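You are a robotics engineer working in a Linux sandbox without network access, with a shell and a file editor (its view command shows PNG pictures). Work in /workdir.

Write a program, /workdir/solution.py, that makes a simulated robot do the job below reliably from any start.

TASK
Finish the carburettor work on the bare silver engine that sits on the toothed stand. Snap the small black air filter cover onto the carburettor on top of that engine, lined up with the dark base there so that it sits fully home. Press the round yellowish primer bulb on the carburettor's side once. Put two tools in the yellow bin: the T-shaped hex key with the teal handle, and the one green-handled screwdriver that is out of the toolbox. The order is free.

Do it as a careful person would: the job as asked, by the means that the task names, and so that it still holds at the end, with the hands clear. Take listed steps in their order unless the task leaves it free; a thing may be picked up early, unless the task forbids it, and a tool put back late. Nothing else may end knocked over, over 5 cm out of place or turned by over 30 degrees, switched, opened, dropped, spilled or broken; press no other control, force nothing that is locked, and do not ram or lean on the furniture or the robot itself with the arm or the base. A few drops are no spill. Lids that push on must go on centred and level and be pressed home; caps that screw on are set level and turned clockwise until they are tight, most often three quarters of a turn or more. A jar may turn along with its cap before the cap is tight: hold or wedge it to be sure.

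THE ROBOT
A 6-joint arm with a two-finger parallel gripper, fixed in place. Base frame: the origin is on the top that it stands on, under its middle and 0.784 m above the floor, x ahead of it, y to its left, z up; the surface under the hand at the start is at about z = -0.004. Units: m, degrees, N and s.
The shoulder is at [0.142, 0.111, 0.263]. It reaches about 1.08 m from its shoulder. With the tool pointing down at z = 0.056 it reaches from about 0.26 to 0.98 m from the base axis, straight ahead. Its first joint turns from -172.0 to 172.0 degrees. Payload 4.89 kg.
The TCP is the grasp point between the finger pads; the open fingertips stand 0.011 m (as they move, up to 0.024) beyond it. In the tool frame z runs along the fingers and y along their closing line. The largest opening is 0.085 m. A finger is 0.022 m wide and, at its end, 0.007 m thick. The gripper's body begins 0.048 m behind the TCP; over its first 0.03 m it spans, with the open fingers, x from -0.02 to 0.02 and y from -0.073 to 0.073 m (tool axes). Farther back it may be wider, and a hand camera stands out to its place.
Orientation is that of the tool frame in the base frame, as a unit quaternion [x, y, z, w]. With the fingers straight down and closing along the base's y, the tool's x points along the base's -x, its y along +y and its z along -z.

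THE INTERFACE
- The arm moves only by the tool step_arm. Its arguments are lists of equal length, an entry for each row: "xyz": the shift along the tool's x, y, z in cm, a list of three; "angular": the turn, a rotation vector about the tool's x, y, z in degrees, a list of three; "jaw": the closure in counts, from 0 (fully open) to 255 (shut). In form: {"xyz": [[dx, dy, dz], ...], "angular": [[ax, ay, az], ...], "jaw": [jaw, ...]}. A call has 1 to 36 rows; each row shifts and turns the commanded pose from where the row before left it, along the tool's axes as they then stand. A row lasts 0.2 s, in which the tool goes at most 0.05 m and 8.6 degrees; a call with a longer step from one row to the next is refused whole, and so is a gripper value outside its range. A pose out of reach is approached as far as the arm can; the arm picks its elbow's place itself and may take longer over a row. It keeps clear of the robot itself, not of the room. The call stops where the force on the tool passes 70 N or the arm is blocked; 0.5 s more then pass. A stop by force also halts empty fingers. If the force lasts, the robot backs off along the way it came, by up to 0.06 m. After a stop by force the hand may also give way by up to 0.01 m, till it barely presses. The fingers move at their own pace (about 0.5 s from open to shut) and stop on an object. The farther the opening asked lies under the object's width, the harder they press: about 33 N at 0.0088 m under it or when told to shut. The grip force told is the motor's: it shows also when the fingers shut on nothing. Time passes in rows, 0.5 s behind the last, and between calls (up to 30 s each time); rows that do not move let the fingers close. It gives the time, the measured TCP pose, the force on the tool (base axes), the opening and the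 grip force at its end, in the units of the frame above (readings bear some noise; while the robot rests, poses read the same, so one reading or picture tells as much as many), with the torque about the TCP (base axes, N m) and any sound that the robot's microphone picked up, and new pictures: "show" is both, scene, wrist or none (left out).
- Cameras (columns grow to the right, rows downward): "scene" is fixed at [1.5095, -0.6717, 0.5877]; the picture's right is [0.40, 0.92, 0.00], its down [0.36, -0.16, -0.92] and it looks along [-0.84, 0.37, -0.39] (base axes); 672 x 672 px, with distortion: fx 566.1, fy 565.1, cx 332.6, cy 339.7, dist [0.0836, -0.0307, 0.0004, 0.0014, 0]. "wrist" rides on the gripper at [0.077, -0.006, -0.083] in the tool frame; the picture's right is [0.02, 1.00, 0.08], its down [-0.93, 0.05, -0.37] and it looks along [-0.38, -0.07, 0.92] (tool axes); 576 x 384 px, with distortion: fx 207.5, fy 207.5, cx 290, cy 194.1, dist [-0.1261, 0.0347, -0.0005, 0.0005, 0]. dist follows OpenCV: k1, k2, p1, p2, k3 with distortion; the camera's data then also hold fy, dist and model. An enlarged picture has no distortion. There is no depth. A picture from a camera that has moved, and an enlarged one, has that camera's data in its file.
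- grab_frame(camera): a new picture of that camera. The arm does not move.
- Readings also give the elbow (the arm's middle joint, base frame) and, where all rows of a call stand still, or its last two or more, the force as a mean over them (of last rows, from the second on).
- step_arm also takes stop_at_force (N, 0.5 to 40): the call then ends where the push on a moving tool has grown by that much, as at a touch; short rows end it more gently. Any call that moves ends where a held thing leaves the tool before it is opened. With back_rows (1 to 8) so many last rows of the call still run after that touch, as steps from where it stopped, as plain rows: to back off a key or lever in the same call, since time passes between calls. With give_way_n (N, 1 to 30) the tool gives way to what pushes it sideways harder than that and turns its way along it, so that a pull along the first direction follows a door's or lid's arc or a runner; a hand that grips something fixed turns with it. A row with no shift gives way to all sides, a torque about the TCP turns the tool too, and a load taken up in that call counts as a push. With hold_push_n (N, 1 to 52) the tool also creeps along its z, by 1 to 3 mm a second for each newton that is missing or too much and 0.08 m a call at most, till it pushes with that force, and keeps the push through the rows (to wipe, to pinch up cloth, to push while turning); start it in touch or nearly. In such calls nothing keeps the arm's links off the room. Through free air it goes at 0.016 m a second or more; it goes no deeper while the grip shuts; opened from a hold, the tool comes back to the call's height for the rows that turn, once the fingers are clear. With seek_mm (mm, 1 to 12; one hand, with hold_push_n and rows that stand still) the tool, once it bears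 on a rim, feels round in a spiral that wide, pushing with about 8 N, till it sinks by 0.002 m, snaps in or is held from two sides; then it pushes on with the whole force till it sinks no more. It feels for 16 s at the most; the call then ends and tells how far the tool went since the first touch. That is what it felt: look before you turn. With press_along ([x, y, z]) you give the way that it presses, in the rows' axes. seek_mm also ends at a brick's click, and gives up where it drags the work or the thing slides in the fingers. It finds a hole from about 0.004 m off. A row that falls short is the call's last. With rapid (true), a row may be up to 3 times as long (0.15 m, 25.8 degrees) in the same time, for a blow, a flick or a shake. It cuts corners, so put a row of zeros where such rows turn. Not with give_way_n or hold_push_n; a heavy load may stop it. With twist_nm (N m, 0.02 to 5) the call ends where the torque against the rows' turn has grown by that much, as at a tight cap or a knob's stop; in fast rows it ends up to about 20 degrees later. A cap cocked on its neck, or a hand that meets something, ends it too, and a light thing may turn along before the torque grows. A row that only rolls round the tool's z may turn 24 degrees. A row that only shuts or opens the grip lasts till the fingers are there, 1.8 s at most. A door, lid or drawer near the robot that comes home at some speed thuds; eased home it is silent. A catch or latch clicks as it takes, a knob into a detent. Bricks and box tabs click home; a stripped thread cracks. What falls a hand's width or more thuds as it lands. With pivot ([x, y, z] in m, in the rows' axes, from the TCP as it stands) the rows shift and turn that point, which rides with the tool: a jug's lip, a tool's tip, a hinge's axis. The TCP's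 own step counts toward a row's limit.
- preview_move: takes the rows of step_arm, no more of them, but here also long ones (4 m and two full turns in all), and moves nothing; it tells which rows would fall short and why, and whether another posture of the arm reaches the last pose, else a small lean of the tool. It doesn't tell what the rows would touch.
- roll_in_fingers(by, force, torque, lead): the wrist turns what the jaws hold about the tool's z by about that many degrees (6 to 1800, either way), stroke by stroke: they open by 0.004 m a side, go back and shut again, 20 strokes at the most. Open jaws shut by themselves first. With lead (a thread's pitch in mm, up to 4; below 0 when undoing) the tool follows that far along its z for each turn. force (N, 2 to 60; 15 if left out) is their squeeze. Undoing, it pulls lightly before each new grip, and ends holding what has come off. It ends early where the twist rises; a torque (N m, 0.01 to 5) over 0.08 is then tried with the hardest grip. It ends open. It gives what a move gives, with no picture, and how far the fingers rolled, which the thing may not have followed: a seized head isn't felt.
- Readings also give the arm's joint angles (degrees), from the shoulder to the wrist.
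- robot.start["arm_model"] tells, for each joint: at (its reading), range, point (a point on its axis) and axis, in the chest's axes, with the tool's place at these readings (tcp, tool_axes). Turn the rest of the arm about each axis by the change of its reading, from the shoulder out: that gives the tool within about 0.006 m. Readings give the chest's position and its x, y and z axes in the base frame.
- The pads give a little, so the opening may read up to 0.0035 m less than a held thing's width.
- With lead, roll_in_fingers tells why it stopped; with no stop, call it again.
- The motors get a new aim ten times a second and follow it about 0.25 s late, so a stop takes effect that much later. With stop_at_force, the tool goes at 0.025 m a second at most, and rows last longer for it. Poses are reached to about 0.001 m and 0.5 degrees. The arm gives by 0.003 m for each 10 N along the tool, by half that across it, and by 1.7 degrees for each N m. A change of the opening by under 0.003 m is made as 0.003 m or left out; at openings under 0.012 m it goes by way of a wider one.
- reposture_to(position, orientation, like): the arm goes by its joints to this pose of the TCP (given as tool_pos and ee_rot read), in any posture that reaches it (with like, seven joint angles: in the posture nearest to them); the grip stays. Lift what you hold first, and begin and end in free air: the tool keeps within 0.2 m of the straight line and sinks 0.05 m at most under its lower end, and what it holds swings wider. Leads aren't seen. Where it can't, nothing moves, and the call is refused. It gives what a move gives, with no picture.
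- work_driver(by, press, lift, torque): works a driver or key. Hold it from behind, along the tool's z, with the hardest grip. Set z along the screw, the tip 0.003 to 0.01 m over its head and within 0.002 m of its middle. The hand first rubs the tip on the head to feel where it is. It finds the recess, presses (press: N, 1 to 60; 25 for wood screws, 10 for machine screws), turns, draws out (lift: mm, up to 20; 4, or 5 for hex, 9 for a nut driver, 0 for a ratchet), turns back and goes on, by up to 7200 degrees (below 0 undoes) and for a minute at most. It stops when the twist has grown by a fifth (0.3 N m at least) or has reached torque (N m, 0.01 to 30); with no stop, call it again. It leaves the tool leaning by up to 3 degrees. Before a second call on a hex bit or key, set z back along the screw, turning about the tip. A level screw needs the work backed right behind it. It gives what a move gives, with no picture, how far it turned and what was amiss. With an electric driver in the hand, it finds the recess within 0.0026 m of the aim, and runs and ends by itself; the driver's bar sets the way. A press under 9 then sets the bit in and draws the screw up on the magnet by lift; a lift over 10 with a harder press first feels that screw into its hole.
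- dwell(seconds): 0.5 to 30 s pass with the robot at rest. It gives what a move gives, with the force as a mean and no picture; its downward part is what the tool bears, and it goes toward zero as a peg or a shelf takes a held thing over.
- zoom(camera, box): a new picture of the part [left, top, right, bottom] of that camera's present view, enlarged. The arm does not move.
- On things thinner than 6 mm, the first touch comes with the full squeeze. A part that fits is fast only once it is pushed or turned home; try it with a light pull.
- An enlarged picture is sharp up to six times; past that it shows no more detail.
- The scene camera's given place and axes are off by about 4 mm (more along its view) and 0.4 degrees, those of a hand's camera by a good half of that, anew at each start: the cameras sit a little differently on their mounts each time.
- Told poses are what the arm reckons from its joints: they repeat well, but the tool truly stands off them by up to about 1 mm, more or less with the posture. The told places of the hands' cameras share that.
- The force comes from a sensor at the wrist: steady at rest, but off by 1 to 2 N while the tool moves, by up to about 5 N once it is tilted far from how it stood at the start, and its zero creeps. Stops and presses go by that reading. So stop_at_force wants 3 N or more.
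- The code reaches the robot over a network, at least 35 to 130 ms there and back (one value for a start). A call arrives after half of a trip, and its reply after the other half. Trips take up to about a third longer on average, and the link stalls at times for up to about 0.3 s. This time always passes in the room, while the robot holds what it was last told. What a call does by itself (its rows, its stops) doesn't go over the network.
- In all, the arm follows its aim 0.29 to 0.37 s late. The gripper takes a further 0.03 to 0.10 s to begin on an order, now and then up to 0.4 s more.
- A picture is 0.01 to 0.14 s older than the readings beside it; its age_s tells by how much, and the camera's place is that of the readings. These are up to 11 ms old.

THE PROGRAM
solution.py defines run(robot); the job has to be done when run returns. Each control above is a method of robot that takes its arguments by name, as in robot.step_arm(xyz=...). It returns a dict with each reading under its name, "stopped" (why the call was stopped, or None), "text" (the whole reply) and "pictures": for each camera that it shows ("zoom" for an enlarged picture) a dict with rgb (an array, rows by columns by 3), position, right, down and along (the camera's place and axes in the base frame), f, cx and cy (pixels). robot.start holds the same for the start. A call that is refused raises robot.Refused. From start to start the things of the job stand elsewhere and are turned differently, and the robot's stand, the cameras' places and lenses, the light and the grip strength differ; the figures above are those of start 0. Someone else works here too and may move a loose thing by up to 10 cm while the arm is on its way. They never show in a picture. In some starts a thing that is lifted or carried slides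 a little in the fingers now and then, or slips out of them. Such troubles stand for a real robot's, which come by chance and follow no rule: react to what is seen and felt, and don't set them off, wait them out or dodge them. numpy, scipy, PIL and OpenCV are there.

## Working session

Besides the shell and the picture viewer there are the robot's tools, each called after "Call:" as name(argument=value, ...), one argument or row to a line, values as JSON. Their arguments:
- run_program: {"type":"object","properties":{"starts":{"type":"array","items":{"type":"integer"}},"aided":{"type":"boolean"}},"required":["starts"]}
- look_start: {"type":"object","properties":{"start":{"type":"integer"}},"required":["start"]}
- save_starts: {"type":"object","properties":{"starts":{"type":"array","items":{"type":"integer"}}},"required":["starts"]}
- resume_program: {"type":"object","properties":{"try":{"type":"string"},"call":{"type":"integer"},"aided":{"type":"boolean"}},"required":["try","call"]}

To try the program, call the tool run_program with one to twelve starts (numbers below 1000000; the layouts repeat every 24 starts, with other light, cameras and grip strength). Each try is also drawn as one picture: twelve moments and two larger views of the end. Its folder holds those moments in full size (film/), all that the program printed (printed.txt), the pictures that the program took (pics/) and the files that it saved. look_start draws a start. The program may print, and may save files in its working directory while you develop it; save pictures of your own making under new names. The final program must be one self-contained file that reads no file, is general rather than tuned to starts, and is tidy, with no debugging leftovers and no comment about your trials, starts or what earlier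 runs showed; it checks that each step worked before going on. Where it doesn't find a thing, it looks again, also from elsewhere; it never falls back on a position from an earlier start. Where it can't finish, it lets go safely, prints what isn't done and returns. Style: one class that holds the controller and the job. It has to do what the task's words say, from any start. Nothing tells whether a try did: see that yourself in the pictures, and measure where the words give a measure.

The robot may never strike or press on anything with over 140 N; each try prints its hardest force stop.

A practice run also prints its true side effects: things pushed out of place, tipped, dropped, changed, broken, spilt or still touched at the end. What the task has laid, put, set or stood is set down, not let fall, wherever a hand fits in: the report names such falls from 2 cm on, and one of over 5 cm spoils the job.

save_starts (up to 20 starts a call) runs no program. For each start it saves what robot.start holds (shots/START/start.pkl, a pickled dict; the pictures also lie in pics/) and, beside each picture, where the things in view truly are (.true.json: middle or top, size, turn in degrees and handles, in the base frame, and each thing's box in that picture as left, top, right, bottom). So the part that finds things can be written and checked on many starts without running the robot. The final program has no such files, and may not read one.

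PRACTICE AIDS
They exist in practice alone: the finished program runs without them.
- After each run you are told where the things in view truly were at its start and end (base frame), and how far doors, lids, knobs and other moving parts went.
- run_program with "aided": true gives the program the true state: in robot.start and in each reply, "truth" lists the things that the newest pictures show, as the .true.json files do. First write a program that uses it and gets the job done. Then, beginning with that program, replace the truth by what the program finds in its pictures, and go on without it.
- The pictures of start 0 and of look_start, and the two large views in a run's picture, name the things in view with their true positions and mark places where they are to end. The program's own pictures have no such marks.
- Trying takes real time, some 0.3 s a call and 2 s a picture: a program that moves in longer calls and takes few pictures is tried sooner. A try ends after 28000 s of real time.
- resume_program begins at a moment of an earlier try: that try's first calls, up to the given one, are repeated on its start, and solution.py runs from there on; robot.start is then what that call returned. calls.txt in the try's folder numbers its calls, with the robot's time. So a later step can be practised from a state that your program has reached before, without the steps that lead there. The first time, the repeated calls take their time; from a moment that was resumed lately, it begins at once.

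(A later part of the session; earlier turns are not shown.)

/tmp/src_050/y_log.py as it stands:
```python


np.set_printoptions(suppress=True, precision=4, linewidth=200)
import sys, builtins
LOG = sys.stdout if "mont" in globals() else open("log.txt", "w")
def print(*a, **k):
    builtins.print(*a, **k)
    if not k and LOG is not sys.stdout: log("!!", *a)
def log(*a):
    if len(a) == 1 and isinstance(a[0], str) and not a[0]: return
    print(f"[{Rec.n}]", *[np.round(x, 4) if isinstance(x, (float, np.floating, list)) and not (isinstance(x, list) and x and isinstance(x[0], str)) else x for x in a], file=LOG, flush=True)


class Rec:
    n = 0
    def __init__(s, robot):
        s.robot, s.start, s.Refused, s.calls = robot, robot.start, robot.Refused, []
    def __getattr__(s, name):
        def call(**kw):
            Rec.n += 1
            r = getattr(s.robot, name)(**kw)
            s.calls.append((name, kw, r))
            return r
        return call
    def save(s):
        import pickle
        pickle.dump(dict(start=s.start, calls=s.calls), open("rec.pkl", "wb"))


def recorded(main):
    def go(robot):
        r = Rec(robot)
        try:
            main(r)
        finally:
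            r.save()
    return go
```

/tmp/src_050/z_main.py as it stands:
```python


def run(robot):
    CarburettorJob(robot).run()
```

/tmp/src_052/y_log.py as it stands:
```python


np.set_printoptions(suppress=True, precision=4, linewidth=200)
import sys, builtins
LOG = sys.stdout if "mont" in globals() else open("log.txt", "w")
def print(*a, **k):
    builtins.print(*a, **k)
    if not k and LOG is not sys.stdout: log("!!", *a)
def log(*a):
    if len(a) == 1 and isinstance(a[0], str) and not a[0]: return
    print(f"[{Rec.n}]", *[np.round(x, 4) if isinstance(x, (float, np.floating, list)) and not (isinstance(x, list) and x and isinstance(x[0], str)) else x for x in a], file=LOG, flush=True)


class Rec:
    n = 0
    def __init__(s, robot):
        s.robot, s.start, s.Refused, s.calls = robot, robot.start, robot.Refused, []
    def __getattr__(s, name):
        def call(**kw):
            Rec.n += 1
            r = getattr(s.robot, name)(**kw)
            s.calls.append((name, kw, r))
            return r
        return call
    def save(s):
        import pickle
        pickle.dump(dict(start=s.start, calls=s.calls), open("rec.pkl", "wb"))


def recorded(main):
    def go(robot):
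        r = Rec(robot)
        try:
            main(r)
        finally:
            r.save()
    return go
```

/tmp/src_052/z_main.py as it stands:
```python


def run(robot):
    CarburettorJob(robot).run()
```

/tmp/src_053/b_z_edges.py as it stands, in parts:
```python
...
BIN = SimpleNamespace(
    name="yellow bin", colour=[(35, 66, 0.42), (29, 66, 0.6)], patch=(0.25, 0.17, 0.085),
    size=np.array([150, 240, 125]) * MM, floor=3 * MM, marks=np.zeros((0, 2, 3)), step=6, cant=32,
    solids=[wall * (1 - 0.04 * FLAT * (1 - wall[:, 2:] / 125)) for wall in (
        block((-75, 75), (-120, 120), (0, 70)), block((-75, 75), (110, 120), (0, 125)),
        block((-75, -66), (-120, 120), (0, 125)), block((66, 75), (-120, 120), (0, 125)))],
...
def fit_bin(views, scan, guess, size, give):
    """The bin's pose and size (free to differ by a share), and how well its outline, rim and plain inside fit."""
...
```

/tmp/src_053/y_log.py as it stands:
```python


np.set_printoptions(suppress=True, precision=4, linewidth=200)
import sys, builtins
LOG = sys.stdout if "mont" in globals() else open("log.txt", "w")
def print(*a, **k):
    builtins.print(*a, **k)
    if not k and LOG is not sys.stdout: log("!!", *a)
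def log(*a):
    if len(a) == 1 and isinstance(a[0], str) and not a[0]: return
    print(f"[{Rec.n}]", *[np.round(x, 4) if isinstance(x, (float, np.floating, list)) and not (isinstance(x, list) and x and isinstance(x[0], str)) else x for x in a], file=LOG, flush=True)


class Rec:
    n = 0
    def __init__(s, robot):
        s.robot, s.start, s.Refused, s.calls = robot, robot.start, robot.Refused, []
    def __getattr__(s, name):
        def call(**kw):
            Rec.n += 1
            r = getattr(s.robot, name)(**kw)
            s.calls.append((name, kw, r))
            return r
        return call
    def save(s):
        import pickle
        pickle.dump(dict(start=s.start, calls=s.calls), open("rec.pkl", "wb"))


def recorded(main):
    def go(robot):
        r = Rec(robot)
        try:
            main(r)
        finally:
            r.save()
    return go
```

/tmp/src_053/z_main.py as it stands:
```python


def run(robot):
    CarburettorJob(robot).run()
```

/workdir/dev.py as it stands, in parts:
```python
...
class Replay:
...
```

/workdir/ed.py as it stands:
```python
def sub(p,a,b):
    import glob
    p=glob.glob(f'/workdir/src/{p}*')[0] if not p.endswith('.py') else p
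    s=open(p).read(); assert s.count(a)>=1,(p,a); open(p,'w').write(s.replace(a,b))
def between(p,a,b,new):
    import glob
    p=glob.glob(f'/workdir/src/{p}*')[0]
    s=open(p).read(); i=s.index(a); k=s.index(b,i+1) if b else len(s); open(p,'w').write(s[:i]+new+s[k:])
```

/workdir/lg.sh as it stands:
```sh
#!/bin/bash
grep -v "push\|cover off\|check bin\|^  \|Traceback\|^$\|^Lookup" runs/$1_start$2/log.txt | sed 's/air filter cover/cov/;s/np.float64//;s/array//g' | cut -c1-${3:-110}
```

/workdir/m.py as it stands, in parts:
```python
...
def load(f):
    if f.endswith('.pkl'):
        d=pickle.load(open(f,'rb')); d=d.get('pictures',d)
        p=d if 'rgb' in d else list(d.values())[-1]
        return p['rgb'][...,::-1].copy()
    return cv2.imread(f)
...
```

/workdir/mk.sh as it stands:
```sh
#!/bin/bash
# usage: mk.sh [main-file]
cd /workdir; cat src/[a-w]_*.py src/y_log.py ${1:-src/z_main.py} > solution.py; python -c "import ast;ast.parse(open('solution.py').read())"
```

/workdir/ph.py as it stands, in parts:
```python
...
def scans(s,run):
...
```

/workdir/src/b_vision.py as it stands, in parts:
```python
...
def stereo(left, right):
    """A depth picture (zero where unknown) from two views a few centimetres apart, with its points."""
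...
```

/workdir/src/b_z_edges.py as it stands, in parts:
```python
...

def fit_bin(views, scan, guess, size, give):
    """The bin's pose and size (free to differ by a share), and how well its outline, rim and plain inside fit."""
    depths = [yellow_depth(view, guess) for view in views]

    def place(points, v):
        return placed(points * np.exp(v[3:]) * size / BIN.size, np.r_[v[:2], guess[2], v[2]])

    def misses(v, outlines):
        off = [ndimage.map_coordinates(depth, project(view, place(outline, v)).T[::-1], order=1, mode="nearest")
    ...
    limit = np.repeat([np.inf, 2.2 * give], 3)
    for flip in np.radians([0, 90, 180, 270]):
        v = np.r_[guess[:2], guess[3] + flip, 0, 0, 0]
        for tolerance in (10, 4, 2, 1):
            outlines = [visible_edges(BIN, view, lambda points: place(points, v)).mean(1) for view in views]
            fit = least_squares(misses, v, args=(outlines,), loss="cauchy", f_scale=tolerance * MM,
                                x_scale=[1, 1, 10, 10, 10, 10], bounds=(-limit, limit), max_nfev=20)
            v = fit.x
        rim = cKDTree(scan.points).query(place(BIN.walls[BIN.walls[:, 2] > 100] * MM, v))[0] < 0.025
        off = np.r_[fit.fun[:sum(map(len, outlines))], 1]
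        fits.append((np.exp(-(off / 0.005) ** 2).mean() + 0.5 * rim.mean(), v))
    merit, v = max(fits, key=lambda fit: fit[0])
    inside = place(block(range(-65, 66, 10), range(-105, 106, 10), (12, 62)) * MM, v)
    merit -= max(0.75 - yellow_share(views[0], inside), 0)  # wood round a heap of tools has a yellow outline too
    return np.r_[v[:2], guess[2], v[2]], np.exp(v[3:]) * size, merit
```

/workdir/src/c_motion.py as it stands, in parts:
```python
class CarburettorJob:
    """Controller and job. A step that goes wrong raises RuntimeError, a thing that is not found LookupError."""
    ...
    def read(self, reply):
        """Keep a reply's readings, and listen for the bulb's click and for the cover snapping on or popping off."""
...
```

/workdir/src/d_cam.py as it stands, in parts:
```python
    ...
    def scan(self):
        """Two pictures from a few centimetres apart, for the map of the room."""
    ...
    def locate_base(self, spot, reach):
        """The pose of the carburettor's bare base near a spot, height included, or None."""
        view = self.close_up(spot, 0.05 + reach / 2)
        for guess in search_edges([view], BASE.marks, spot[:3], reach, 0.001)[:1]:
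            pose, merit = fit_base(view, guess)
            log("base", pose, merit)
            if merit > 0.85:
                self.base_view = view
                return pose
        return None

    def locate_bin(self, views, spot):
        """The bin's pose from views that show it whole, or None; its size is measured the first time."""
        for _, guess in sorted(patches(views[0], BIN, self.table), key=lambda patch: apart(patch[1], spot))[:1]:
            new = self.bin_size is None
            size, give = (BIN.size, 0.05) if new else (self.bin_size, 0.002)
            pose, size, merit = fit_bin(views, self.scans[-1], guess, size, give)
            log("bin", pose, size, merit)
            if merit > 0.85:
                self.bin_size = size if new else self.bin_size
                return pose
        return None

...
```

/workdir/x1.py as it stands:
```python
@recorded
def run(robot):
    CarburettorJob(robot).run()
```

View /workdir/v/a.png

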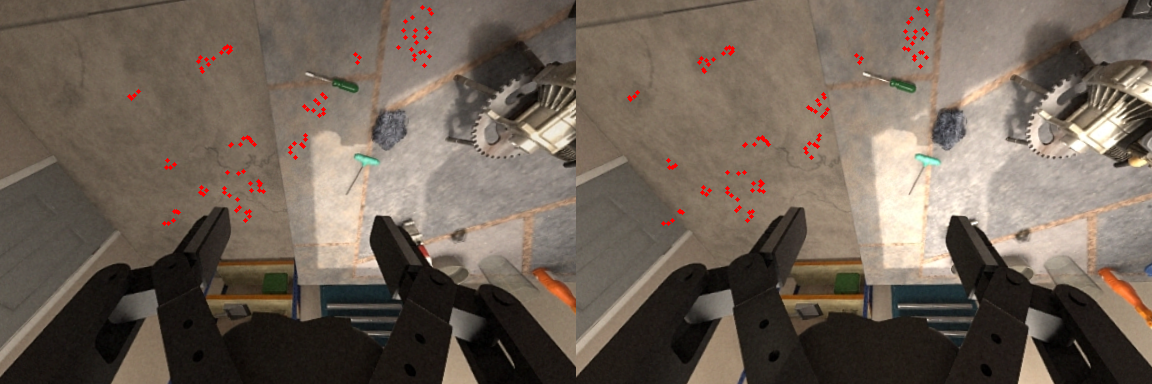

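```bash
cd /workdir && python - <<'EOF'
from ed import *
sub('b_z','def fit_bin(views, scan, guess','def fit_bin(views, scanned, guess')
sub('b_z','rim = cKDTree(scan.points).query(','rim = cKDTree(scanned).query(')
sub('d_c','fit_bin(views, self.scans[-1], guess','fit_bin(views, np.vstack([self.room, self.scans[-1].points]), guess')
EOF
timeout 560 python - <<'EOF' 2>&1 | cut -c1-150 | grep "bin\|---\|Error\|DIV"
exec(open('dev.py').read())
for s,n,run in ((186,57,'053'),(306,57,'053'),(209,70,'053'),(162,50,'049')):
    R=Replay(s,run,stop=n); print('---',s,[c[0][0] for c in R.calls[n-8:n]]); j=CarburettorJob(R)
    try: j.run()
    except End: pass
EOF
./lg.sh 053 209 | sed -n 1,14p; ./mk.sh x1.py
```

```text
--- 186 ['s', 's', 's', 's', 's', 's', 'g', 's']
[56] bin [ 0.1043 -0.3284 -0.0075  1.4421] [0.1493 0.2385 0.1216] 1.279
--- 306 ['s', 's', 's', 's', 's', 's', 'g', 's']
[56] bin [ 0.1045 -0.3295 -0.0072  1.4482] [0.1492 0.2385 0.1245] 1.3675
--- 209 ['g', 's', 'g', 's', 'g', 's', 'g', 's']
[63] bin [ 0.6985  0.4401 -0.0025  1.1437] [0.1344 0.2269 0.112 ] 0.4964
[67] bin [ 0.3438 -0.1926 -0.0025  2.6521] [0.1604 0.237  0.1207] 1.4409
--- 162 ['s', 's', 's', 's', 'g', 's', 'g', 'g']
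DIVERGED at 45 step_arm step_arm
[37] base [ 0.8485 -0.3565  0.2811  4.8445] 1.124
[39] base [ 0.8473 -0.3576  0.2813  4.8429] 1.3468
[41] base [ 0.8487 -0.3559  0.2815  4.842 ] 1.3781
[43] base [ 0.8469 -0.3561  0.2812  4.8408] 1.4438
[43] mount [-1.0483 -0.0846 -2.779  -2.992   0.5285  2.8151] res 0.9263
[51] table -0.004 -0.0025
[56] bulb True 8.0531 0.0083 -0.2793
[63] bin [ 0.6985  0.4401 -0.0025  1.1437] [0.1344 0.2269 0.112 ] 0.4729
[67] bin [ 0.3438 -0.1926 -0.0025  2.6521] [0.1604 0.237  0.1207] 1.4396
[67] plan hex key 0.0 ((0.0), ([-0.028 ,  0.    ,  0.0255]), ([ 0., -0., -1.]))
[72] hex key [ 0.7858 -0.7154 -0.0025  5.0564] 1.0797
[72] plan hex key 0.5027 ((0.5026548245743669), ([-0.0333,  0.    ,  0.0279]), ([ 0.4067, -0.    , -0.9135]))
[75] hex key [ 0.7869 -0.7144 -0.0025  5.0664] 1.2289
[82] gripped hex key 0.0044 [-0.83  0.47  0.61] 40.1 [ 0.0003  0.0001 -0.0001]
```

```bash
cd /workdir && timeout 560 python - <<'EOF'
__name__='x'
exec(open('binq.py').read())
P=pickle.load(open('/tmp/binP.pkl','rb')); M=[]
for p in P:
    V=p.V; side=1 if (V[1].pos-V[0].pos)@V[0].axes[:,0]>0 else -1
    pose,size,m=fit_bin(V,stereo(*V[::side]).points,p.pose,BIN.size,0.05); M.append((round(m,2),p.s))
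print(sorted(M)[:10])
EOF
```

```text
[(np.float64(0.35), 162), (np.float64(1.14), 51), (np.float64(1.16), 99), (np.float64(1.17), 49), (np.float64(1.18), 75), (np.float64(1.2), 74), (np.float64(1.22), 50), (np.float64(1.23), 98), (np.float64(1.25), 103), (np.float64(1.27), 127)]
```

```bash
cd /workdir && python - <<'EOF'
from ed import *
sub('d_c','''            if merit > 0.85:
                self.bin_size''','''            if merit > 0.92:
                self.bin_size''')
EOF
./mk.sh x1.py; cp -r src /tmp/src_054
```

```text
(no output)
```

Call:
run_program(
  starts=[305,144,145,146,147,148,149,150,151,152,258,287],
  aided=true,
)

```text
start 305: the program ran to its end; ended at 333 s after 167 calls; force stops 0; side effects: none; picture: runs/054_start305/film.png
truly, at the start (base frame, m): carburettor middle [0.853, -0.359, 0.267], turned -82.0 degrees; primer bulb middle [0.87, -0.398, 0.264], slid to -0.0 (shut 0.0, open 0.006); four millimetre tee hex key middle [0.787, -0.715, 0.006], turned -70.0 degrees; parts bin middle [0.344, -0.193, 0.06], turned 152.0 degrees; short green screwdriver middle [0.539, -0.562, 0.006], turned -159.0 degrees; choke lever middle [0.815, -0.361, 0.276], turned to 0.0 degrees (shut 0.0, open 40.0)
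truly, at the end (base frame, m): carburettor middle [0.854, -0.358, 0.267], turned -83.0 degrees; primer bulb middle [0.871, -0.397, 0.264], slid to -0.0 (shut 0.0, open 0.006); four millimetre tee hex key middle [0.35, -0.202, 0.01], turned -108.0 degrees; parts bin middle [0.344, -0.193, 0.06], turned 152.0 degrees; air filter cover middle [0.849, -0.354, 0.301], turned 97.0 degrees; choke lever middle [0.817, -0.359, 0.276], turned to 0.0 degrees (shut 0.0, open 40.0); throttle lever middle [0.893, -0.372, 0.264], turned to -0.0 degrees (shut 0.0, open 60.0); intake block middle [0.867, -0.366, 0.239], turned -82.0 degrees; starter cup middle [0.829, -0.363, 0.199], turned to -0.0 degrees (shut 0.0, open 360.0); bare engine middle [0.844, -0.358, 0.203], turned -82.0 degrees; stop switch wire middle [0.866, -0.26, 0.209]; spark plug middle [0.937, -0.362, 0.187], turned -82.0 degrees; sprocket engine stand middle [0.855, -0.369, 0.068], turned -47.0 degrees
truly, parts that move: primer bulb slides from 0 (shut) to 6 (open) mm: -0 at the start, -0 to 6 on the way, -0 at the end; choke lever turns from 0 (shut) to 40 (open) degrees: 0 at the start, 0 to 0 on the way, 0 at the end; starter cup turns from 0 (shut) to 360 (open) degrees: 0 at the start, 0 to 0 on the way, -0 at the end; throttle lever turns from 0 (shut) to 60 (open) degrees: -0 at the start, -0 to -0 on the way, -0 at the end; teal pliers handle turns from 0 (shut) to 32 (open) degrees: -0 at the start, -0 to -0 on the way, -0 at the end

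start 144: the program ran to its end; ended at 321 s after 159 calls; force stops 0; side effects: none; picture: runs/054_start144/film.png
truly, at the start (base frame, m): carburettor middle [0.447, -0.259, 0.265], turned 48.0 degrees; primer bulb middle [0.465, -0.22, 0.262], slid to -0.0 (shut 0.0, open 0.006); four millimetre tee hex key middle [0.871, 0.029, 0.004], turned -132.0 degrees; parts bin middle [0.805, -0.599, 0.055], turned -68.0 degrees; short green screwdriver middle [0.485, -0.471, 0.004], turned -172.0 degrees; choke lever middle [0.473, -0.286, 0.274], turned to 0.0 degrees (shut 0.0, open 40.0); left carburettor screw middle [0.447, -0.259, 0.262], turned 48.0 degrees; right carburettor screw middle [0.44, -0.23, 0.262], turned 48.0 degrees; throttle lever middle [0.432, -0.221, 0.262], turned to -0.0 degrees (shut 0.0, open 60.0); intake block middle [0.444, -0.244, 0.237], turned 48.0 degrees; stop switch wire middle [0.363, -0.313, 0.207]; starter cup middle [0.466, -0.275, 0.197], turned to 0.0 degrees (shut 0.0, open 360.0); bare engine middle [0.452, -0.266, 0.201], turned 48.0 degrees; spark plug middle [0.396, -0.192, 0.185], turned 48.0 degrees; sprocket engine stand middle [0.453, -0.251, 0.066], turned 83.0 degrees
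truly, at the end (base frame, m): carburettor middle [0.446, -0.26, 0.265], turned 48.0 degrees; primer bulb middle [0.463, -0.221, 0.262], slid to -0.0 (shut 0.0, open 0.006); four millimetre tee hex key middle [0.782, -0.629, 0.005], turned 1.0 degrees; parts bin middle [0.805, -0.599, 0.055], turned -68.0 degrees; short green screwdriver middle [0.749, -0.624, 0.011], turned -112.0 degrees; air filter cover middle [0.446, -0.266, 0.299], turned -132.0 degrees; choke lever middle [0.472, -0.287, 0.274], turned to 0.0 degrees (shut 0.0, open 40.0); throttle lever middle [0.43, -0.222, 0.262], turned to -0.0 degrees (shut 0.0, open 60.0); intake block middle [0.443, -0.244, 0.237], turned 49.0 degrees; starter cup middle [0.465, -0.275, 0.197], turned to -0.0 degrees (shut 0.0, open 360.0); bare engine middle [0.452, -0.266, 0.201], turned 49.0 degrees; stop switch wire middle [0.363, -0.314, 0.207]; spark plug middle [0.394, -0.193, 0.185], turned 49.0 degrees; sprocket engine stand middle [0.453, -0.251, 0.066], turned 83.0 degrees
truly, parts that move: primer bulb slides from 0 (shut) to 6 (open) mm: -0 at the start, -0 to 6 on the way, -0 at the end; choke lever turns from 0 (shut) to 40 (open) degrees: 0 at the start, 0 to 0 on the way, 0 at the end; throttle lever turns from 0 (shut) to 60 (open) degrees: -0 at the start, -0 to -0 on the way, -0 at the end; starter cup turns from 0 (shut) to 360 (open) degrees: 0 at the start, 0 to 0 on the way, -0 at the end

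start 145: the program ran to its end; ended at 259 s after 152 calls; force stops 0; side effects: none; picture: runs/054_start145/film.png
truly, at the start (base frame, m): carburettor middle [0.466, -0.179, 0.261], turned 61.0 degrees; primer bulb middle [0.475, -0.137, 0.257], slid to -0.0 (shut 0.0, open 0.006); four millimetre tee hex key middle [0.791, 0.133, 0.0], turned -75.0 degrees; parts bin middle [0.781, -0.439, 0.058], turned -133.0 degrees; short green screwdriver middle [0.853, -0.211, -0.001], turned -3.0 degrees; throttle lever middle [0.443, -0.145, 0.257], turned to -0.0 degrees (shut 0.0, open 60.0); right carburettor screw middle [0.453, -0.152, 0.257], turned 61.0 degrees; left carburettor screw middle [0.466, -0.179, 0.257], turned 61.0 degrees; intake block middle [0.46, -0.165, 0.232], turned 61.0 degrees; choke lever middle [0.497, -0.199, 0.27], turned to 0.0 degrees (shut 0.0, open 40.0); spark plug middle [0.401, -0.126, 0.181], turned 61.0 degrees; bare engine middle [0.473, -0.185, 0.196], turned 61.0 degrees; starter cup middle [0.488, -0.19, 0.193], turned to 0.0 degrees (shut 0.0, open 360.0); ignition lead middle [0.535, 0.243, 0.122]; stop switch wire middle [0.396, -0.251, 0.203]; spark plug boot middle [0.564, 0.276, 0.145], turned 116.0 degrees
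truly, at the end (base frame, m): carburettor middle [0.466, -0.18, 0.261], turned 63.0 degrees; primer bulb middle [0.474, -0.139, 0.257], slid to -0.0 (shut 0.0, open 0.006); parts bin middle [0.781, -0.439, 0.058], turned -133.0 degrees; air filter cover middle [0.468, -0.186, 0.295], turned -119.0 degrees; choke lever middle [0.498, -0.2, 0.27], turned to 0.0 degrees (shut 0.0, open 40.0); intake block middle [0.459, -0.166, 0.232], turned 62.0 degrees; starter cup middle [0.488, -0.19, 0.193], turned to 0.0 degrees (shut 0.0, open 360.0); bare engine middle [0.472, -0.185, 0.196], turned 62.0 degrees; stop switch wire middle [0.397, -0.252, 0.203]; sprocket engine stand middle [0.47, -0.17, 0.061], turned 96.0 degrees
truly, parts that move: primer bulb slides from 0 (shut) to 6 (open) mm: -0 at the start, -0 to 6 on the way, -0 at the end; throttle lever turns from 0 (shut) to 60 (open) degrees: -0 at the start, -0 to -0 on the way, -0 at the end; choke lever turns from 0 (shut) to 40 (open) degrees: 0 at the start, 0 to 0 on the way, 0 at the end; starter cup turns from 0 (shut) to 360 (open) degrees: 0 at the start, 0 to 0 on the way, 0 at the end; teal pliers handle turns from 0 (shut) to 32 (open) degrees: -0 at the start, -0 to -0 on the way, -0 at the end; red pliers handle turns from 0 (shut) to 32 (open) degrees: 0 at the start, 0 to 0 on the way, 0 at the end

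start 146: the program ran to its end; ended at 580 s after 307 calls; force stops 0; side effects: none; picture: runs/054_start146/film.png
truly, at the start (base frame, m): carburettor middle [0.517, -0.13, 0.269], turned 62.0 degrees; primer bulb middle [0.525, -0.088, 0.266], slid to -0.0 (shut 0.0, open 0.006); four millimetre tee hex key middle [0.759, 0.103, 0.008], turned -86.0 degrees; parts bin middle [0.879, -0.537, 0.061], turned 31.0 degrees; short green screwdriver middle [0.971, -0.234, 0.008], turned -105.0 degrees; choke lever middle [0.548, -0.15, 0.278], turned to 0.0 degrees (shut 0.0, open 40.0); left carburettor screw middle [0.516, -0.13, 0.266], turned 62.0 degrees; right carburettor screw middle [0.503, -0.103, 0.266], turned 62.0 degrees; stop switch wire middle [0.447, -0.202, 0.211]; throttle lever middle [0.493, -0.097, 0.266], turned to -0.0 degrees (shut 0.0, open 60.0); intake block middle [0.51, -0.116, 0.241], turned 62.0 degrees; bare engine middle [0.523, -0.136, 0.205], turned 62.0 degrees; starter cup middle [0.538, -0.141, 0.201], turned to 0.0 degrees (shut 0.0, open 360.0); spark plug middle [0.451, -0.077, 0.189], turned 62.0 degrees
truly, at the end (base frame, m): carburettor middle [0.516, -0.131, 0.269], turned 62.0 degrees; primer bulb middle [0.523, -0.09, 0.266], slid to -0.0 (shut 0.0, open 0.006); four millimetre tee hex key middle [0.86, -0.533, 0.012], turned 150.0 degrees; parts bin middle [0.875, -0.53, 0.061], turned 31.0 degrees; air filter cover middle [0.517, -0.137, 0.303], turned -118.0 degrees; choke lever middle [0.547, -0.151, 0.278], turned to 0.0 degrees (shut 0.0, open 40.0); throttle lever middle [0.491, -0.098, 0.266], turned to -0.0 degrees (shut 0.0, open 60.0); intake block middle [0.509, -0.117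, 0.241], turned 63.0 degrees; starter cup middle [0.538, -0.141, 0.201], turned to -0.0 degrees (shut 0.0, open 360.0); bare engine middle [0.523, -0.136, 0.205], turned 63.0 degrees; stop switch wire middle [0.447, -0.203, 0.211]; spark plug middle [0.45, -0.078, 0.189], turned 63.0 degrees; sprocket engine stand middle [0.52, -0.121, 0.07], turned 97.0 degrees
truly, parts that move: primer bulb slides from 0 (shut) to 6 (open) mm: -0 at the start, -0 to 6 on the way, -0 at the end; choke lever turns from 0 (shut) to 40 (open) degrees: 0 at the start, 0 to 0 on the way, 0 at the end; throttle lever turns from 0 (shut) to 60 (open) degrees: -0 at the start, -0 to -0 on the way, -0 at the end; starter cup turns from 0 (shut) to 360 (open) degrees: 0 at the start, 0 to 0 on the way, -0 at the end; toolbox handle turns from 0 (shut) to 95 (open) degrees: 0 at the start, 0 to 0 on the way, 0 at the end; degreaser spray trigger turns from 0 (shut) to 20 (open) degrees: -0 at the start, -0 to -0 on the way, -0 at the end

start 147: the program ran to its end; ended at 290 s after 155 calls; force stops 0; side effects: none; picture: runs/054_start147/film.png
truly, at the start (base frame, m): carburettor middle [0.79, -0.301, 0.261], turned -84.0 degrees; primer bulb middle [0.807, -0.34, 0.257], slid to -0.0 (shut 0.0, open 0.006); four millimetre tee hex key middle [0.758, -0.713, 0.0], turned -72.0 degrees; parts bin middle [0.291, -0.274, 0.052], turned 63.0 degrees; short green screwdriver middle [0.503, -0.487, -0.001], turned 157.0 degrees; choke lever middle [0.753, -0.302, 0.27], turned to 0.0 degrees (shut 0.0, open 40.0); intake block middle [0.804, -0.309, 0.232], turned -84.0 degrees; starter cup middle [0.766, -0.304, 0.193], turned to 0.0 degrees (shut 0.0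, open 360.0); bare engine middle [0.782, -0.3, 0.196], turned -84.0 degrees; stop switch wire middle [0.807, -0.202, 0.203]
truly, at the end (base frame, m): carburettor middle [0.792, -0.3, 0.261], turned -85.0 degrees; primer bulb middle [0.808, -0.339, 0.257], slid to -0.0 (shut 0.0, open 0.006); parts bin middle [0.291, -0.274, 0.052], turned 63.0 degrees; air filter cover middle [0.787, -0.296, 0.295], turned 95.0 degrees; choke lever middle [0.755, -0.3, 0.27], turned to 0.0 degrees (shut 0.0, open 40.0); intake block middle [0.804, -0.308, 0.232], turned -84.0 degrees; starter cup middle [0.766, -0.304, 0.193], turned to -0.0 degrees (shut 0.0, open 360.0); bare engine middle [0.782, -0.3, 0.196], turned -84.0 degrees; stop switch wire middle [0.807, -0.202, 0.203]; sprocket engine stand middle [0.793, -0.311, 0.061], turned -49.0 degrees
truly, parts that move: primer bulb slides from 0 (shut) to 6 (open) mm: -0 at the start, -0 to 6 on the way, -0 at the end; choke lever turns from 0 (shut) to 40 (open) degrees: 0 at the start, 0 to 0 on the way, 0 at the end; starter cup turns from 0 (shut) to 360 (open) degrees: 0 at the start, 0 to 0 on the way, -0 at the end; throttle lever turns from 0 (shut) to 60 (open) degrees: -0 at the start, -0 to -0 on the way, -0 at the end

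start 148: the program ran to its end; ended at 389 s after 184 calls; force stops 0; side effects: none; picture: runs/054_start148/film.png
truly, at the start (base frame, m): carburettor middle [0.459, -0.17, 0.261], turned 60.0 degrees; primer bulb middle [0.469, -0.128, 0.258], slid to -0.0 (shut 0.0, open 0.006); four millimetre tee hex key middle [0.788, 0.2, 0.001], turned 92.0 degrees; parts bin middle [0.79, -0.562, 0.054], turned -6.0 degrees; short green screwdriver middle [0.798, -0.35, 0.0], turned -114.0 degrees; left carburettor screw middle [0.459, -0.169, 0.258], turned 60.0 degrees; choke lever middle [0.49, -0.191, 0.271], turned to 0.0 degrees (shut 0.0, open 40.0); right carburettor screw middle [0.446, -0.143, 0.258], turned 60.0 degrees; throttle lever middle [0.436, -0.135, 0.258], turned to -0.0 degrees (shut 0.0, open 60.0); intake block middle [0.453, -0.156, 0.233], turned 60.0 degrees; stop switch wire middle [0.387, -0.24, 0.204]; starter cup middle [0.48, -0.182, 0.194], turned to 0.0 degrees (shut 0.0, open 360.0); bare engine middle [0.466, -0.176, 0.197], turned 60.0 degrees; spark plug middle [0.395, -0.115, 0.182], turned 60.0 degrees; sprocket engine stand middle [0.463, -0.16, 0.062], turned 95.0 degrees
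truly, at the end (base frame, m): carburettor middle [0.458, -0.171, 0.261], turned 59.0 degrees; primer bulb middle [0.468, -0.13, 0.258], slid to -0.0 (shut 0.0, open 0.006); parts bin middle [0.79, -0.562, 0.054], turned -6.0 degrees; air filter cover middle [0.46, -0.177, 0.296], turned -121.0 degrees; choke lever middle [0.488, -0.193, 0.271], turned to 0.0 degrees (shut 0.0, open 40.0); right carburettor screw middle [0.446, -0.143, 0.258], turned 60.0 degrees; throttle lever middle [0.436, -0.137, 0.258], turned to -0.0 degrees (shut 0.0, open 60.0); intake block middle [0.452, -0.156, 0.233], turned 60.0 degrees; starter cup middle [0.48, -0.181, 0.194], turned to 0.0 degrees (shut 0.0, open 360.0); bare engine middle [0.465, -0.176, 0.197], turned 61.0 degrees; stop switch wire middle [0.387, -0.241, 0.204]; spark plug middle [0.394, -0.116, 0.182], turned 61.0 degrees; sprocket engine stand middle [0.463, -0.161, 0.062], turned 95.0 degrees
truly, parts that move: primer bulb slides from 0 (shut) to 6 (open) mm: -0 at the start, -0 to 6 on the way, -0 at the end; choke lever turns from 0 (shut) to 40 (open) degrees: 0 at the start, 0 to 0 on the way, 0 at the end; throttle lever turns from 0 (shut) to 60 (open) degrees: -0 at the start, -0 to -0 on the way, -0 at the end; starter cup turns from 0 (shut) to 360 (open) degrees: 0 at the start, 0 to 0 on the way, 0 at the end

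start 149: the program ran to its end; ended at 308 s after 154 calls; force stops 0; side effects: none; picture: runs/054_start149/film.png
truly, at the start (base frame, m): carburettor middle [0.693, -0.217, 0.26], turned -85.0 degrees; primer bulb middle [0.708, -0.256, 0.257], slid to -0.0 (shut 0.0, open 0.006); four millimetre tee hex key middle [0.595, -0.734, 0.0], turned -103.0 degrees; parts bin middle [0.297, -0.375, 0.058], turned -170.0 degrees; short green screwdriver middle [0.531, -0.314, -0.001], turned -108.0 degrees; choke lever middle [0.655, -0.217, 0.269], turned to 0.0 degrees (shut 0.0, open 40.0); starter cup middle [0.668, -0.219, 0.193], turned to 0.0 degrees (shut 0.0, open 360.0); intake block middle [0.706, -0.225, 0.232], turned -85.0 degrees
truly, at the end (base frame, m): carburettor middle [0.693, -0.216, 0.26], turned -86.0 degrees; primer bulb middle [0.708, -0.256, 0.257], slid to -0.0 (shut 0.0, open 0.006); four millimetre tee hex key middle [0.302, -0.361, 0.004], turned 70.0 degrees; parts bin middle [0.295, -0.375, 0.058], turned -170.0 degrees; short green screwdriver middle [0.285, -0.321, 0.003], turned 50.0 degrees; air filter cover middle [0.688, -0.212, 0.294], turned 93.0 degrees; choke lever middle [0.656, -0.215, 0.269], turned to 0.0 degrees (shut 0.0, open 40.0); intake block middle [0.706, -0.225, 0.232], turned -86.0 degrees; starter cup middle [0.668, -0.219, 0.193], turned to 0.0 degrees (shut 0.0, open 360.0); bare engine middle [0.684, -0.216, 0.196], turned -85.0 degrees; stop switch wire middle [0.712, -0.119, 0.203]; sprocket engine stand middle [0.695, -0.227, 0.061], turned -50.0 degrees
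truly, parts that move: primer bulb slides from 0 (shut) to 6 (open) mm: -0 at the start, -0 to 5.9 on the way, -0 at the end; choke lever turns from 0 (shut) to 40 (open) degrees: 0 at the start, 0 to 0 on the way, 0 at the end; starter cup turns from 0 (shut) to 360 (open) degrees: 0 at the start, 0 to 0 on the way, 0 at the end; throttle lever turns from 0 (shut) to 60 (open) degrees: -0 at the start, -0 to -0 on the way, -0 at the end; red pliers handle turns from 0 (shut) to 32 (open) degrees: 0 at the start, 0 to 0 on the way, 0 at the end

start 150: the program ran to its end; ended at 324 s after 158 calls; force stops 0; side effects: none; picture: runs/054_start150/film.png
truly, at the start (base frame, m): carburettor middle [0.437, -0.268, 0.26], turned 50.0 degrees; primer bulb middle [0.453, -0.229, 0.257], slid to -0.0 (shut 0.0, open 0.006); four millimetre tee hex key middle [0.814, 0.095, 0.0], turned -120.0 degrees; parts bin middle [0.835, -0.581, 0.057], turned -142.0 degrees; short green screwdriver middle [0.487, -0.48, -0.001], turned 89.0 degrees; choke lever middle [0.463, -0.295, 0.269], turned to 0.0 degrees (shut 0.0, open 40.0); stop switch wire middle [0.354, -0.325, 0.203]; left carburettor screw middle [0.437, -0.268, 0.257], turned 50.0 degrees; right carburettor screw middle [0.429, -0.24, 0.257], turned 50.0 degrees; throttle lever middle [0.421, -0.231, 0.257], turned to -0.0 degrees (shut 0.0, open 60.0); intake block middle [0.433, -0.253, 0.232], turned 50.0 degrees; starter cup middle [0.456, -0.284, 0.193], turned to 0.0 degrees (shut 0.0, open 360.0); bare engine middle [0.442, -0.275, 0.196], turned 50.0 degrees; spark plug middle [0.384, -0.203, 0.181], turned 50.0 degrees; sprocket engine stand middle [0.443, -0.26, 0.061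], turned 85.0 degrees; red engine cover screw middle [0.107, -0.582, 0.125], turned 27.0 degrees
truly, at the end (base frame, m): carburettor middle [0.436, -0.269, 0.26], turned 50.0 degrees; primer bulb middle [0.453, -0.23, 0.257], slid to -0.0 (shut 0.0, open 0.006); four millimetre tee hex key middle [0.829, -0.551, 0.004], turned -32.0 degrees; parts bin middle [0.835, -0.581, 0.057], turned -142.0 degrees; short green screwdriver middle [0.802, -0.6, 0.003], turned -72.0 degrees; air filter cover middle [0.437, -0.276, 0.294], turned -131.0 degrees; choke lever middle [0.463, -0.296, 0.269], turned to 0.0 degrees (shut 0.0, open 40.0); intake block middle [0.433, -0.254, 0.232], turned 50.0 degrees; starter cup middle [0.456, -0.284, 0.193], turned to 0.0 degrees (shut 0.0, open 360.0); bare engine middle [0.442, -0.275, 0.196], turned 50.0 degrees; stop switch wire middle [0.354, -0.325, 0.203]; sprocket engine stand middle [0.443, -0.26, 0.061], turned 85.0 degrees
truly, parts that move: primer bulb slides from 0 (shut) to 6 (open) mm: -0 at the start, -0 to 6 on the way, -0 at the end; choke lever turns from 0 (shut) to 40 (open) degrees: 0 at the start, 0 to 0 on the way, 0 at the end; throttle lever turns from 0 (shut) to 60 (open) degrees: -0 at the start, -0 to -0 on the way, -0 at the end; starter cup turns from 0 (shut) to 360 (open) degrees: 0 at the start, 0 to 0 on the way, 0 at the end; red pliers handle turns from 0 (shut) to 32 (open) degrees: 0 at the start, 0 to 0 on the way, 0 at the end

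start 151: the program ran to its end; ended at 355 s after 173 calls; force stops 0; side effects: none; picture: runs/054_start151/film.png
truly, at the start (base frame, m): carburettor middle [0.472, -0.214, 0.266], turned 56.0 degrees; primer bulb middle [0.484, -0.173, 0.262], slid to -0.0 (shut 0.0, open 0.006); four millimetre tee hex key middle [0.665, 0.074, 0.005], turned -136.0 degrees; parts bin middle [0.734, -0.668, 0.062], turned -159.0 degrees; short green screwdriver middle [0.867, -0.185, 0.004], turned 21.0 degrees; choke lever middle [0.501, -0.238, 0.275], turned to 0.0 degrees (shut 0.0, open 40.0); left carburettor screw middle [0.472, -0.214, 0.262], turned 56.0 degrees; right carburettor screw middle [0.461, -0.186, 0.262], turned 56.0 degrees; throttle lever middle [0.452, -0.178, 0.262], turned to -0.0 degrees (shut 0.0, open 60.0); intake block middle [0.467, -0.199, 0.237], turned 56.0 degrees; stop switch wire middle [0.395, -0.278, 0.208]; starter cup middle [0.492, -0.228, 0.198], turned to 0.0 degrees (shut 0.0, open 360.0); bare engine middle [0.478, -0.22, 0.201], turned 56.0 degrees; spark plug middle [0.412, -0.154, 0.186], turned 56.0 degrees; sprocket engine stand middle [0.477, -0.205, 0.066], turned 91.0 degrees
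truly, at the end (base frame, m): carburettor middle [0.471, -0.215, 0.266], turned 56.0 degrees; primer bulb middle [0.483, -0.174, 0.262], slid to -0.0 (shut 0.0, open 0.006); four millimetre tee hex key middle [0.748, -0.641, 0.006], turned -39.0 degrees; parts bin middle [0.734, -0.668, 0.062], turned -159.0 degrees; short green screwdriver middle [0.732, -0.611, 0.011], turned -110.0 degrees; air filter cover middle [0.472, -0.221, 0.3], turned -125.0 degrees; choke lever middle [0.5, -0.238, 0.275], turned to 0.0 degrees (shut 0.0, open 40.0); throttle lever middle [0.451, -0.179, 0.262], turned to -0.0 degrees (shut 0.0, open 60.0); intake block middle [0.466, -0.199, 0.237], turned 56.0 degrees; starter cup middle [0.492, -0.227, 0.198], turned to 0.0 degrees (shut 0.0, open 360.0); bare engine middle [0.477, -0.22, 0.201], turned 56.0 degrees; stop switch wire middle [0.395, -0.279, 0.208]; spark plug middle [0.411, -0.155, 0.186], turned 56.0 degrees; sprocket engine stand middle [0.477, -0.205, 0.066], turned 91.0 degrees
truly, parts that move: primer bulb slides from 0 (shut) to 6 (open) mm: -0 at the start, -0 to 6 on the way, -0 at the end; choke lever turns from 0 (shut) to 40 (open) degrees: 0 at the start, 0 to 0 on the way, 0 at the end; throttle lever turns from 0 (shut) to 60 (open) degrees: -0 at the start, -0 to -0 on the way, -0 at the end; starter cup turns from 0 (shut) to 360 (open) degrees: 0 at the start, 0 to 0 on the way, 0 at the end; red pliers handle turns from 0 (shut) to 32 (open) degrees: 0 at the start, 0 to 0 on the way, 0 at the end

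start 152: the program ran to its end; ended at 310 s after 156 calls; force stops 0; side effects: none; picture: runs/054_start152/film.png
truly, at the start (base frame, m): carburettor middle [0.647, -0.116, 0.261], turned -83.0 degrees; primer bulb middle [0.664, -0.154, 0.257], slid to -0.0 (shut 0.0, open 0.006); four millimetre tee hex key middle [0.691, -0.665, 0.0], turned 143.0 degrees; parts bin middle [0.28, -0.241, 0.059], turned -6.0 degrees; short green screwdriver middle [0.475, -0.441, 0.0], turned -12.0 degrees; stop switch wire middle [0.662, -0.016, 0.203]; red engine cover screw middle [0.641, 0.339, 0.126], turned -106.0 degrees; spark plug boot middle [0.642, 0.388, 0.152], turned -106.0 degrees; engine cover middle [0.638, 0.333, 0.094], turned -106.0 degrees; ignition lead middle [0.687, 0.397, 0.134]; choke lever middle [0.609, -0.117, 0.27], turned to 0.0 degrees (shut 0.0, open 40.0); left carburettor screw middle [0.647, -0.116, 0.257], turned -83.0 degrees; red stop wire middle [0.702, 0.389, 0.118]; right carburettor screw middle [0.673, -0.13, 0.257], turned -83.0 degrees; throttle lever middle [0.685, -0.129, 0.257], turned to -0.0 degrees (shut 0.0, open 60.0); intake block middle [0.66, -0.123, 0.232], turned -83.0 degrees
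truly, at the end (base frame, m): carburettor middle [0.648, -0.114, 0.261], turned -84.0 degrees; primer bulb middle [0.664, -0.153, 0.257], slid to -0.0 (shut 0.0, open 0.006); parts bin middle [0.28, -0.241, 0.059], turned -6.0 degrees; air filter cover middle [0.643, -0.11, 0.295], turned 96.0 degrees; choke lever middle [0.61, -0.115, 0.27], turned to 0.0 degrees (shut 0.0, open 40.0); throttle lever middle [0.686, -0.129, 0.257], turned to -0.0 degrees (shut 0.0, open 60.0); intake block middle [0.66, -0.122, 0.232], turned -83.0 degrees; starter cup middle [0.622, -0.119, 0.193], turned to -0.0 degrees (shut 0.0, open 360.0); bare engine middle [0.638, -0.115, 0.196], turned -83.0 degrees; stop switch wire middle [0.661, -0.016, 0.203]; spark plug middle [0.731, -0.12, 0.181], turned -83.0 degrees; sprocket engine stand middle [0.649, -0.125, 0.061], turned -48.0 degrees
truly, parts that move: primer bulb slides from 0 (shut) to 6 (open) mm: -0 at the start, -0 to 6 on the way, -0 at the end; choke lever turns from 0 (shut) to 40 (open) degrees: 0 at the start, 0 to 0 on the way, 0 at the end; throttle lever turns from 0 (shut) to 60 (open) degrees: -0 at the start, -0 to -0 on the way, -0 at the end; starter cup turns from 0 (shut) to 360 (open) degrees: 0 at the start, 0 to 0 on the way, -0 at the end

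start 258: the program ran to its end; ended at 677 s after 299 calls; force stops 0; side effects: none; picture: runs/054_start258/film.png
truly, at the start (base frame, m): carburettor middle [0.35, -0.81, 0.262], turned -130.0 degrees; primer bulb middle [0.334, -0.849, 0.258], slid to -0.0 (shut 0.0, open 0.006); four millimetre tee hex key middle [0.033, -1.108, 0.001], turned -108.0 degrees; parts bin middle [0.1, -0.329, 0.05], turned 83.0 degrees; short green screwdriver middle [0.145, -0.731, 0.001], turned -143.0 degrees; choke lever middle [0.324, -0.784, 0.271], turned to 0.0 degrees (shut 0.0, open 40.0); stop switch wire middle [0.433, -0.753, 0.204]; starter cup middle [0.331, -0.795, 0.194], turned to 0.0 degrees (shut 0.0, open 360.0); intake block middle [0.354, -0.825, 0.233], turned -130.0 degrees; bare engine middle [0.345, -0.803, 0.197], turned -130.0 degrees; wire brush middle [0.566, -0.313, 0.074], turned 78.0 degrees; spark plug socket middle [0.584, -0.32, 0.073], turned 78.0 degrees
truly, at the end (base frame, m): carburettor middle [0.352, -0.811, 0.262], turned -131.0 degrees; primer bulb middle [0.334, -0.85, 0.258], slid to -0.0 (shut 0.0, open 0.006); parts bin middle [0.1, -0.329, 0.05], turned 83.0 degrees; air filter cover middle [0.351, -0.805, 0.296], turned 49.0 degrees; choke lever middle [0.326, -0.784, 0.271], turned to 0.0 degrees (shut 0.0, open 40.0); intake block middle [0.354, -0.825, 0.233], turned -130.0 degrees; stop switch wire middle [0.433, -0.753, 0.204]; starter cup middle [0.331, -0.795, 0.194], turned to -0.0 degrees (shut 0.0, open 360.0); bare engine middle [0.345, -0.803, 0.197], turned -130.0 degrees; sprocket engine stand middle [0.345, -0.819, 0.062], turned -95.0 degrees
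truly, parts that move: primer bulb slides from 0 (shut) to 6 (open) mm: -0 at the start, -0 to 6 on the way, -0 at the end; choke lever turns from 0 (shut) to 40 (open) degrees: 0 at the start, 0 to 0 on the way, 0 at the end; starter cup turns from 0 (shut) to 360 (open) degrees: 0 at the start, 0 to 0 on the way, -0 at the end; red pliers handle turns from 0 (shut) to 32 (open) degrees: 0 at the start, 0 to 0 on the way, 0 at the end; throttle lever turns from 0 (shut) to 60 (open) degrees: -0 at the start, -0 to -0 on the way, -0 at the end; teal pliers handle turns from 0 (shut) to 32 (open) degrees: -0 at the start, -0 to -0 on the way, -0 at the end
Trying again: the air filter cover slipped out of the fingers.
Trying again: the air filter cover slipped out of the fingers.

start 287: the program ran to its end; ended at 546 s after 300 calls; force stops 0; side effects: none; picture: runs/054_start287/film.png
truly, at the start (base frame, m): carburettor middle [0.111, -0.767, 0.268], turned 94.0 degrees; primer bulb middle [0.095, -0.728, 0.264], slid to -0.0 (shut 0.0, open 0.006); four millimetre tee hex key middle [0.188, -0.262, 0.007], turned 65.0 degrees; parts bin middle [0.647, -0.835, 0.066], turned 89.0 degrees; short green screwdriver middle [0.379, -0.488, 0.007], turned 89.0 degrees
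truly, at the end (base frame, m): carburettor middle [0.11, -0.768, 0.268], turned 93.0 degrees; primer bulb middle [0.096, -0.728, 0.264], slid to -0.0 (shut 0.0, open 0.006); four millimetre tee hex key middle [0.636, -0.802, 0.012], turned 21.0 degrees; parts bin middle [0.649, -0.832, 0.066], turned 89.0 degrees; short green screwdriver middle [0.684, -0.834, 0.011], turned 29.0 degrees; air filter cover middle [0.115, -0.772, 0.302], turned -88.0 degrees; choke lever middle [0.148, -0.769, 0.277], turned to 0.0 degrees (shut 0.0, open 40.0); intake block middle [0.098, -0.759, 0.239], turned 94.0 degrees; starter cup middle [0.135, -0.765, 0.2], turned to -0.0 degrees (shut 0.0, open 360.0); bare engine middle [0.12, -0.768, 0.204], turned 94.0 degrees; stop switch wire middle [0.09, -0.865, 0.21]; sprocket engine stand middle [0.109, -0.757, 0.068], turned 129.0 degrees
truly, parts that move: primer bulb slides from 0 (shut) to 6 (open) mm: -0 at the start, -0 to 5.7 on the way, -0 at the end; choke lever turns from 0 (shut) to 40 (open) degrees: 0 at the start, 0 to 0 on the way, 0 at the end; starter cup turns from 0 (shut) to 360 (open) degrees: 0 at the start, 0 to 0 on the way, -0 at the end; throttle lever turns from 0 (shut) to 60 (open) degrees: -0 at the start, -0 to -0 on the way, -0 at the end
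```

```bash
cd /workdir && python chk.py 054 2>&1 | tail -30; cat fin.sh; ./fin.sh; awk 'length>120' solution.py | head; grep -n 'log(' solution.py | head; wc -l solution.py; python -m pyflakes solution.py 2>&1 | head
```

```text
054_start144 159 {'key': [19, -32, 9], 'drv': [2, -61, 15]} 48:click 154:snap | F22 
054_start145 152 {'key': [-7, -8, 13], 'drv': [15, -41, 13]} 50:click 147:snap | F22 
054_start146 307 {'key': [-14, 5, 12], 'drv': [16, 9, 19]} 58:click 303:snap | F20 
054_start147 155 {'key': [10, 3, 13], 'drv': [-32, 15, 12]} 48:click 151:snap | F23 
054_start148 184 {'key': [17, 6, 13], 'drv': [2, -7, 17]} 49:click 179:snap | F29 
054_start149 154 {'key': [-9, -12, 13], 'drv': [0, -54, 12]} 50:click 150:snap | F21 
054_start150 158 {'key': [-13, -27, 13], 'drv': [37, -5, 12]} 50:click 154:snap | F22 
054_start151 173 {'key': [-22, -20, 10], 'drv': [-18, -53, 15]} 57:click 167:snap | F23 
054_start152 156 {'key': [-13, -19, 13], 'drv': [8, -46, 13]} 49:click 151:snap | F27 ['135:stopped in row 16: the force']
054_start258 299 {'key': [11, -4, 13], 'drv': [-23, 26, 12]} 48:click 177:thud 294:snap | F21 ['177:stopped in row 22: the held ', '237:stopped in row 5: the force ', '243:stopped in row 12: the force', '261:stopped in row 1: the held t']
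      [177] !! Trying again: the air filter cover slipped out of the fingers.
      [261] !! Trying again: the air filter cover slipped out of the fingers.
054_start287 300 {'key': [29, 13, 14], 'drv': [-1, -35, 13]} 50:click 296:snap | F19 
054_start305 167 {'key': [-9, 5, 12], 'drv': [39, 16, 12]} 48:click 165:snap | F24 
#!/bin/bash
cd /workdir; cat src/[a-w]_*.py src/z_main.py | grep -v '^ *log(' > solution.py; python -c "import ast;ast.parse(open('solution.py').read())"; wc -l solution.py
1595 solution.py
211:    tone = cv2.GaussianBlur(np.log(rgb + np.float32(20)), (0, 0), grain)
309:        misfit = np.hypot(*(np.log(np.sqrt(12 * abs(spread[::-1]) + 1e-9) / kind.patch[:2]) * [1.5, 1]))
1595 solution.py
python3.13: No module named pyflakes
```

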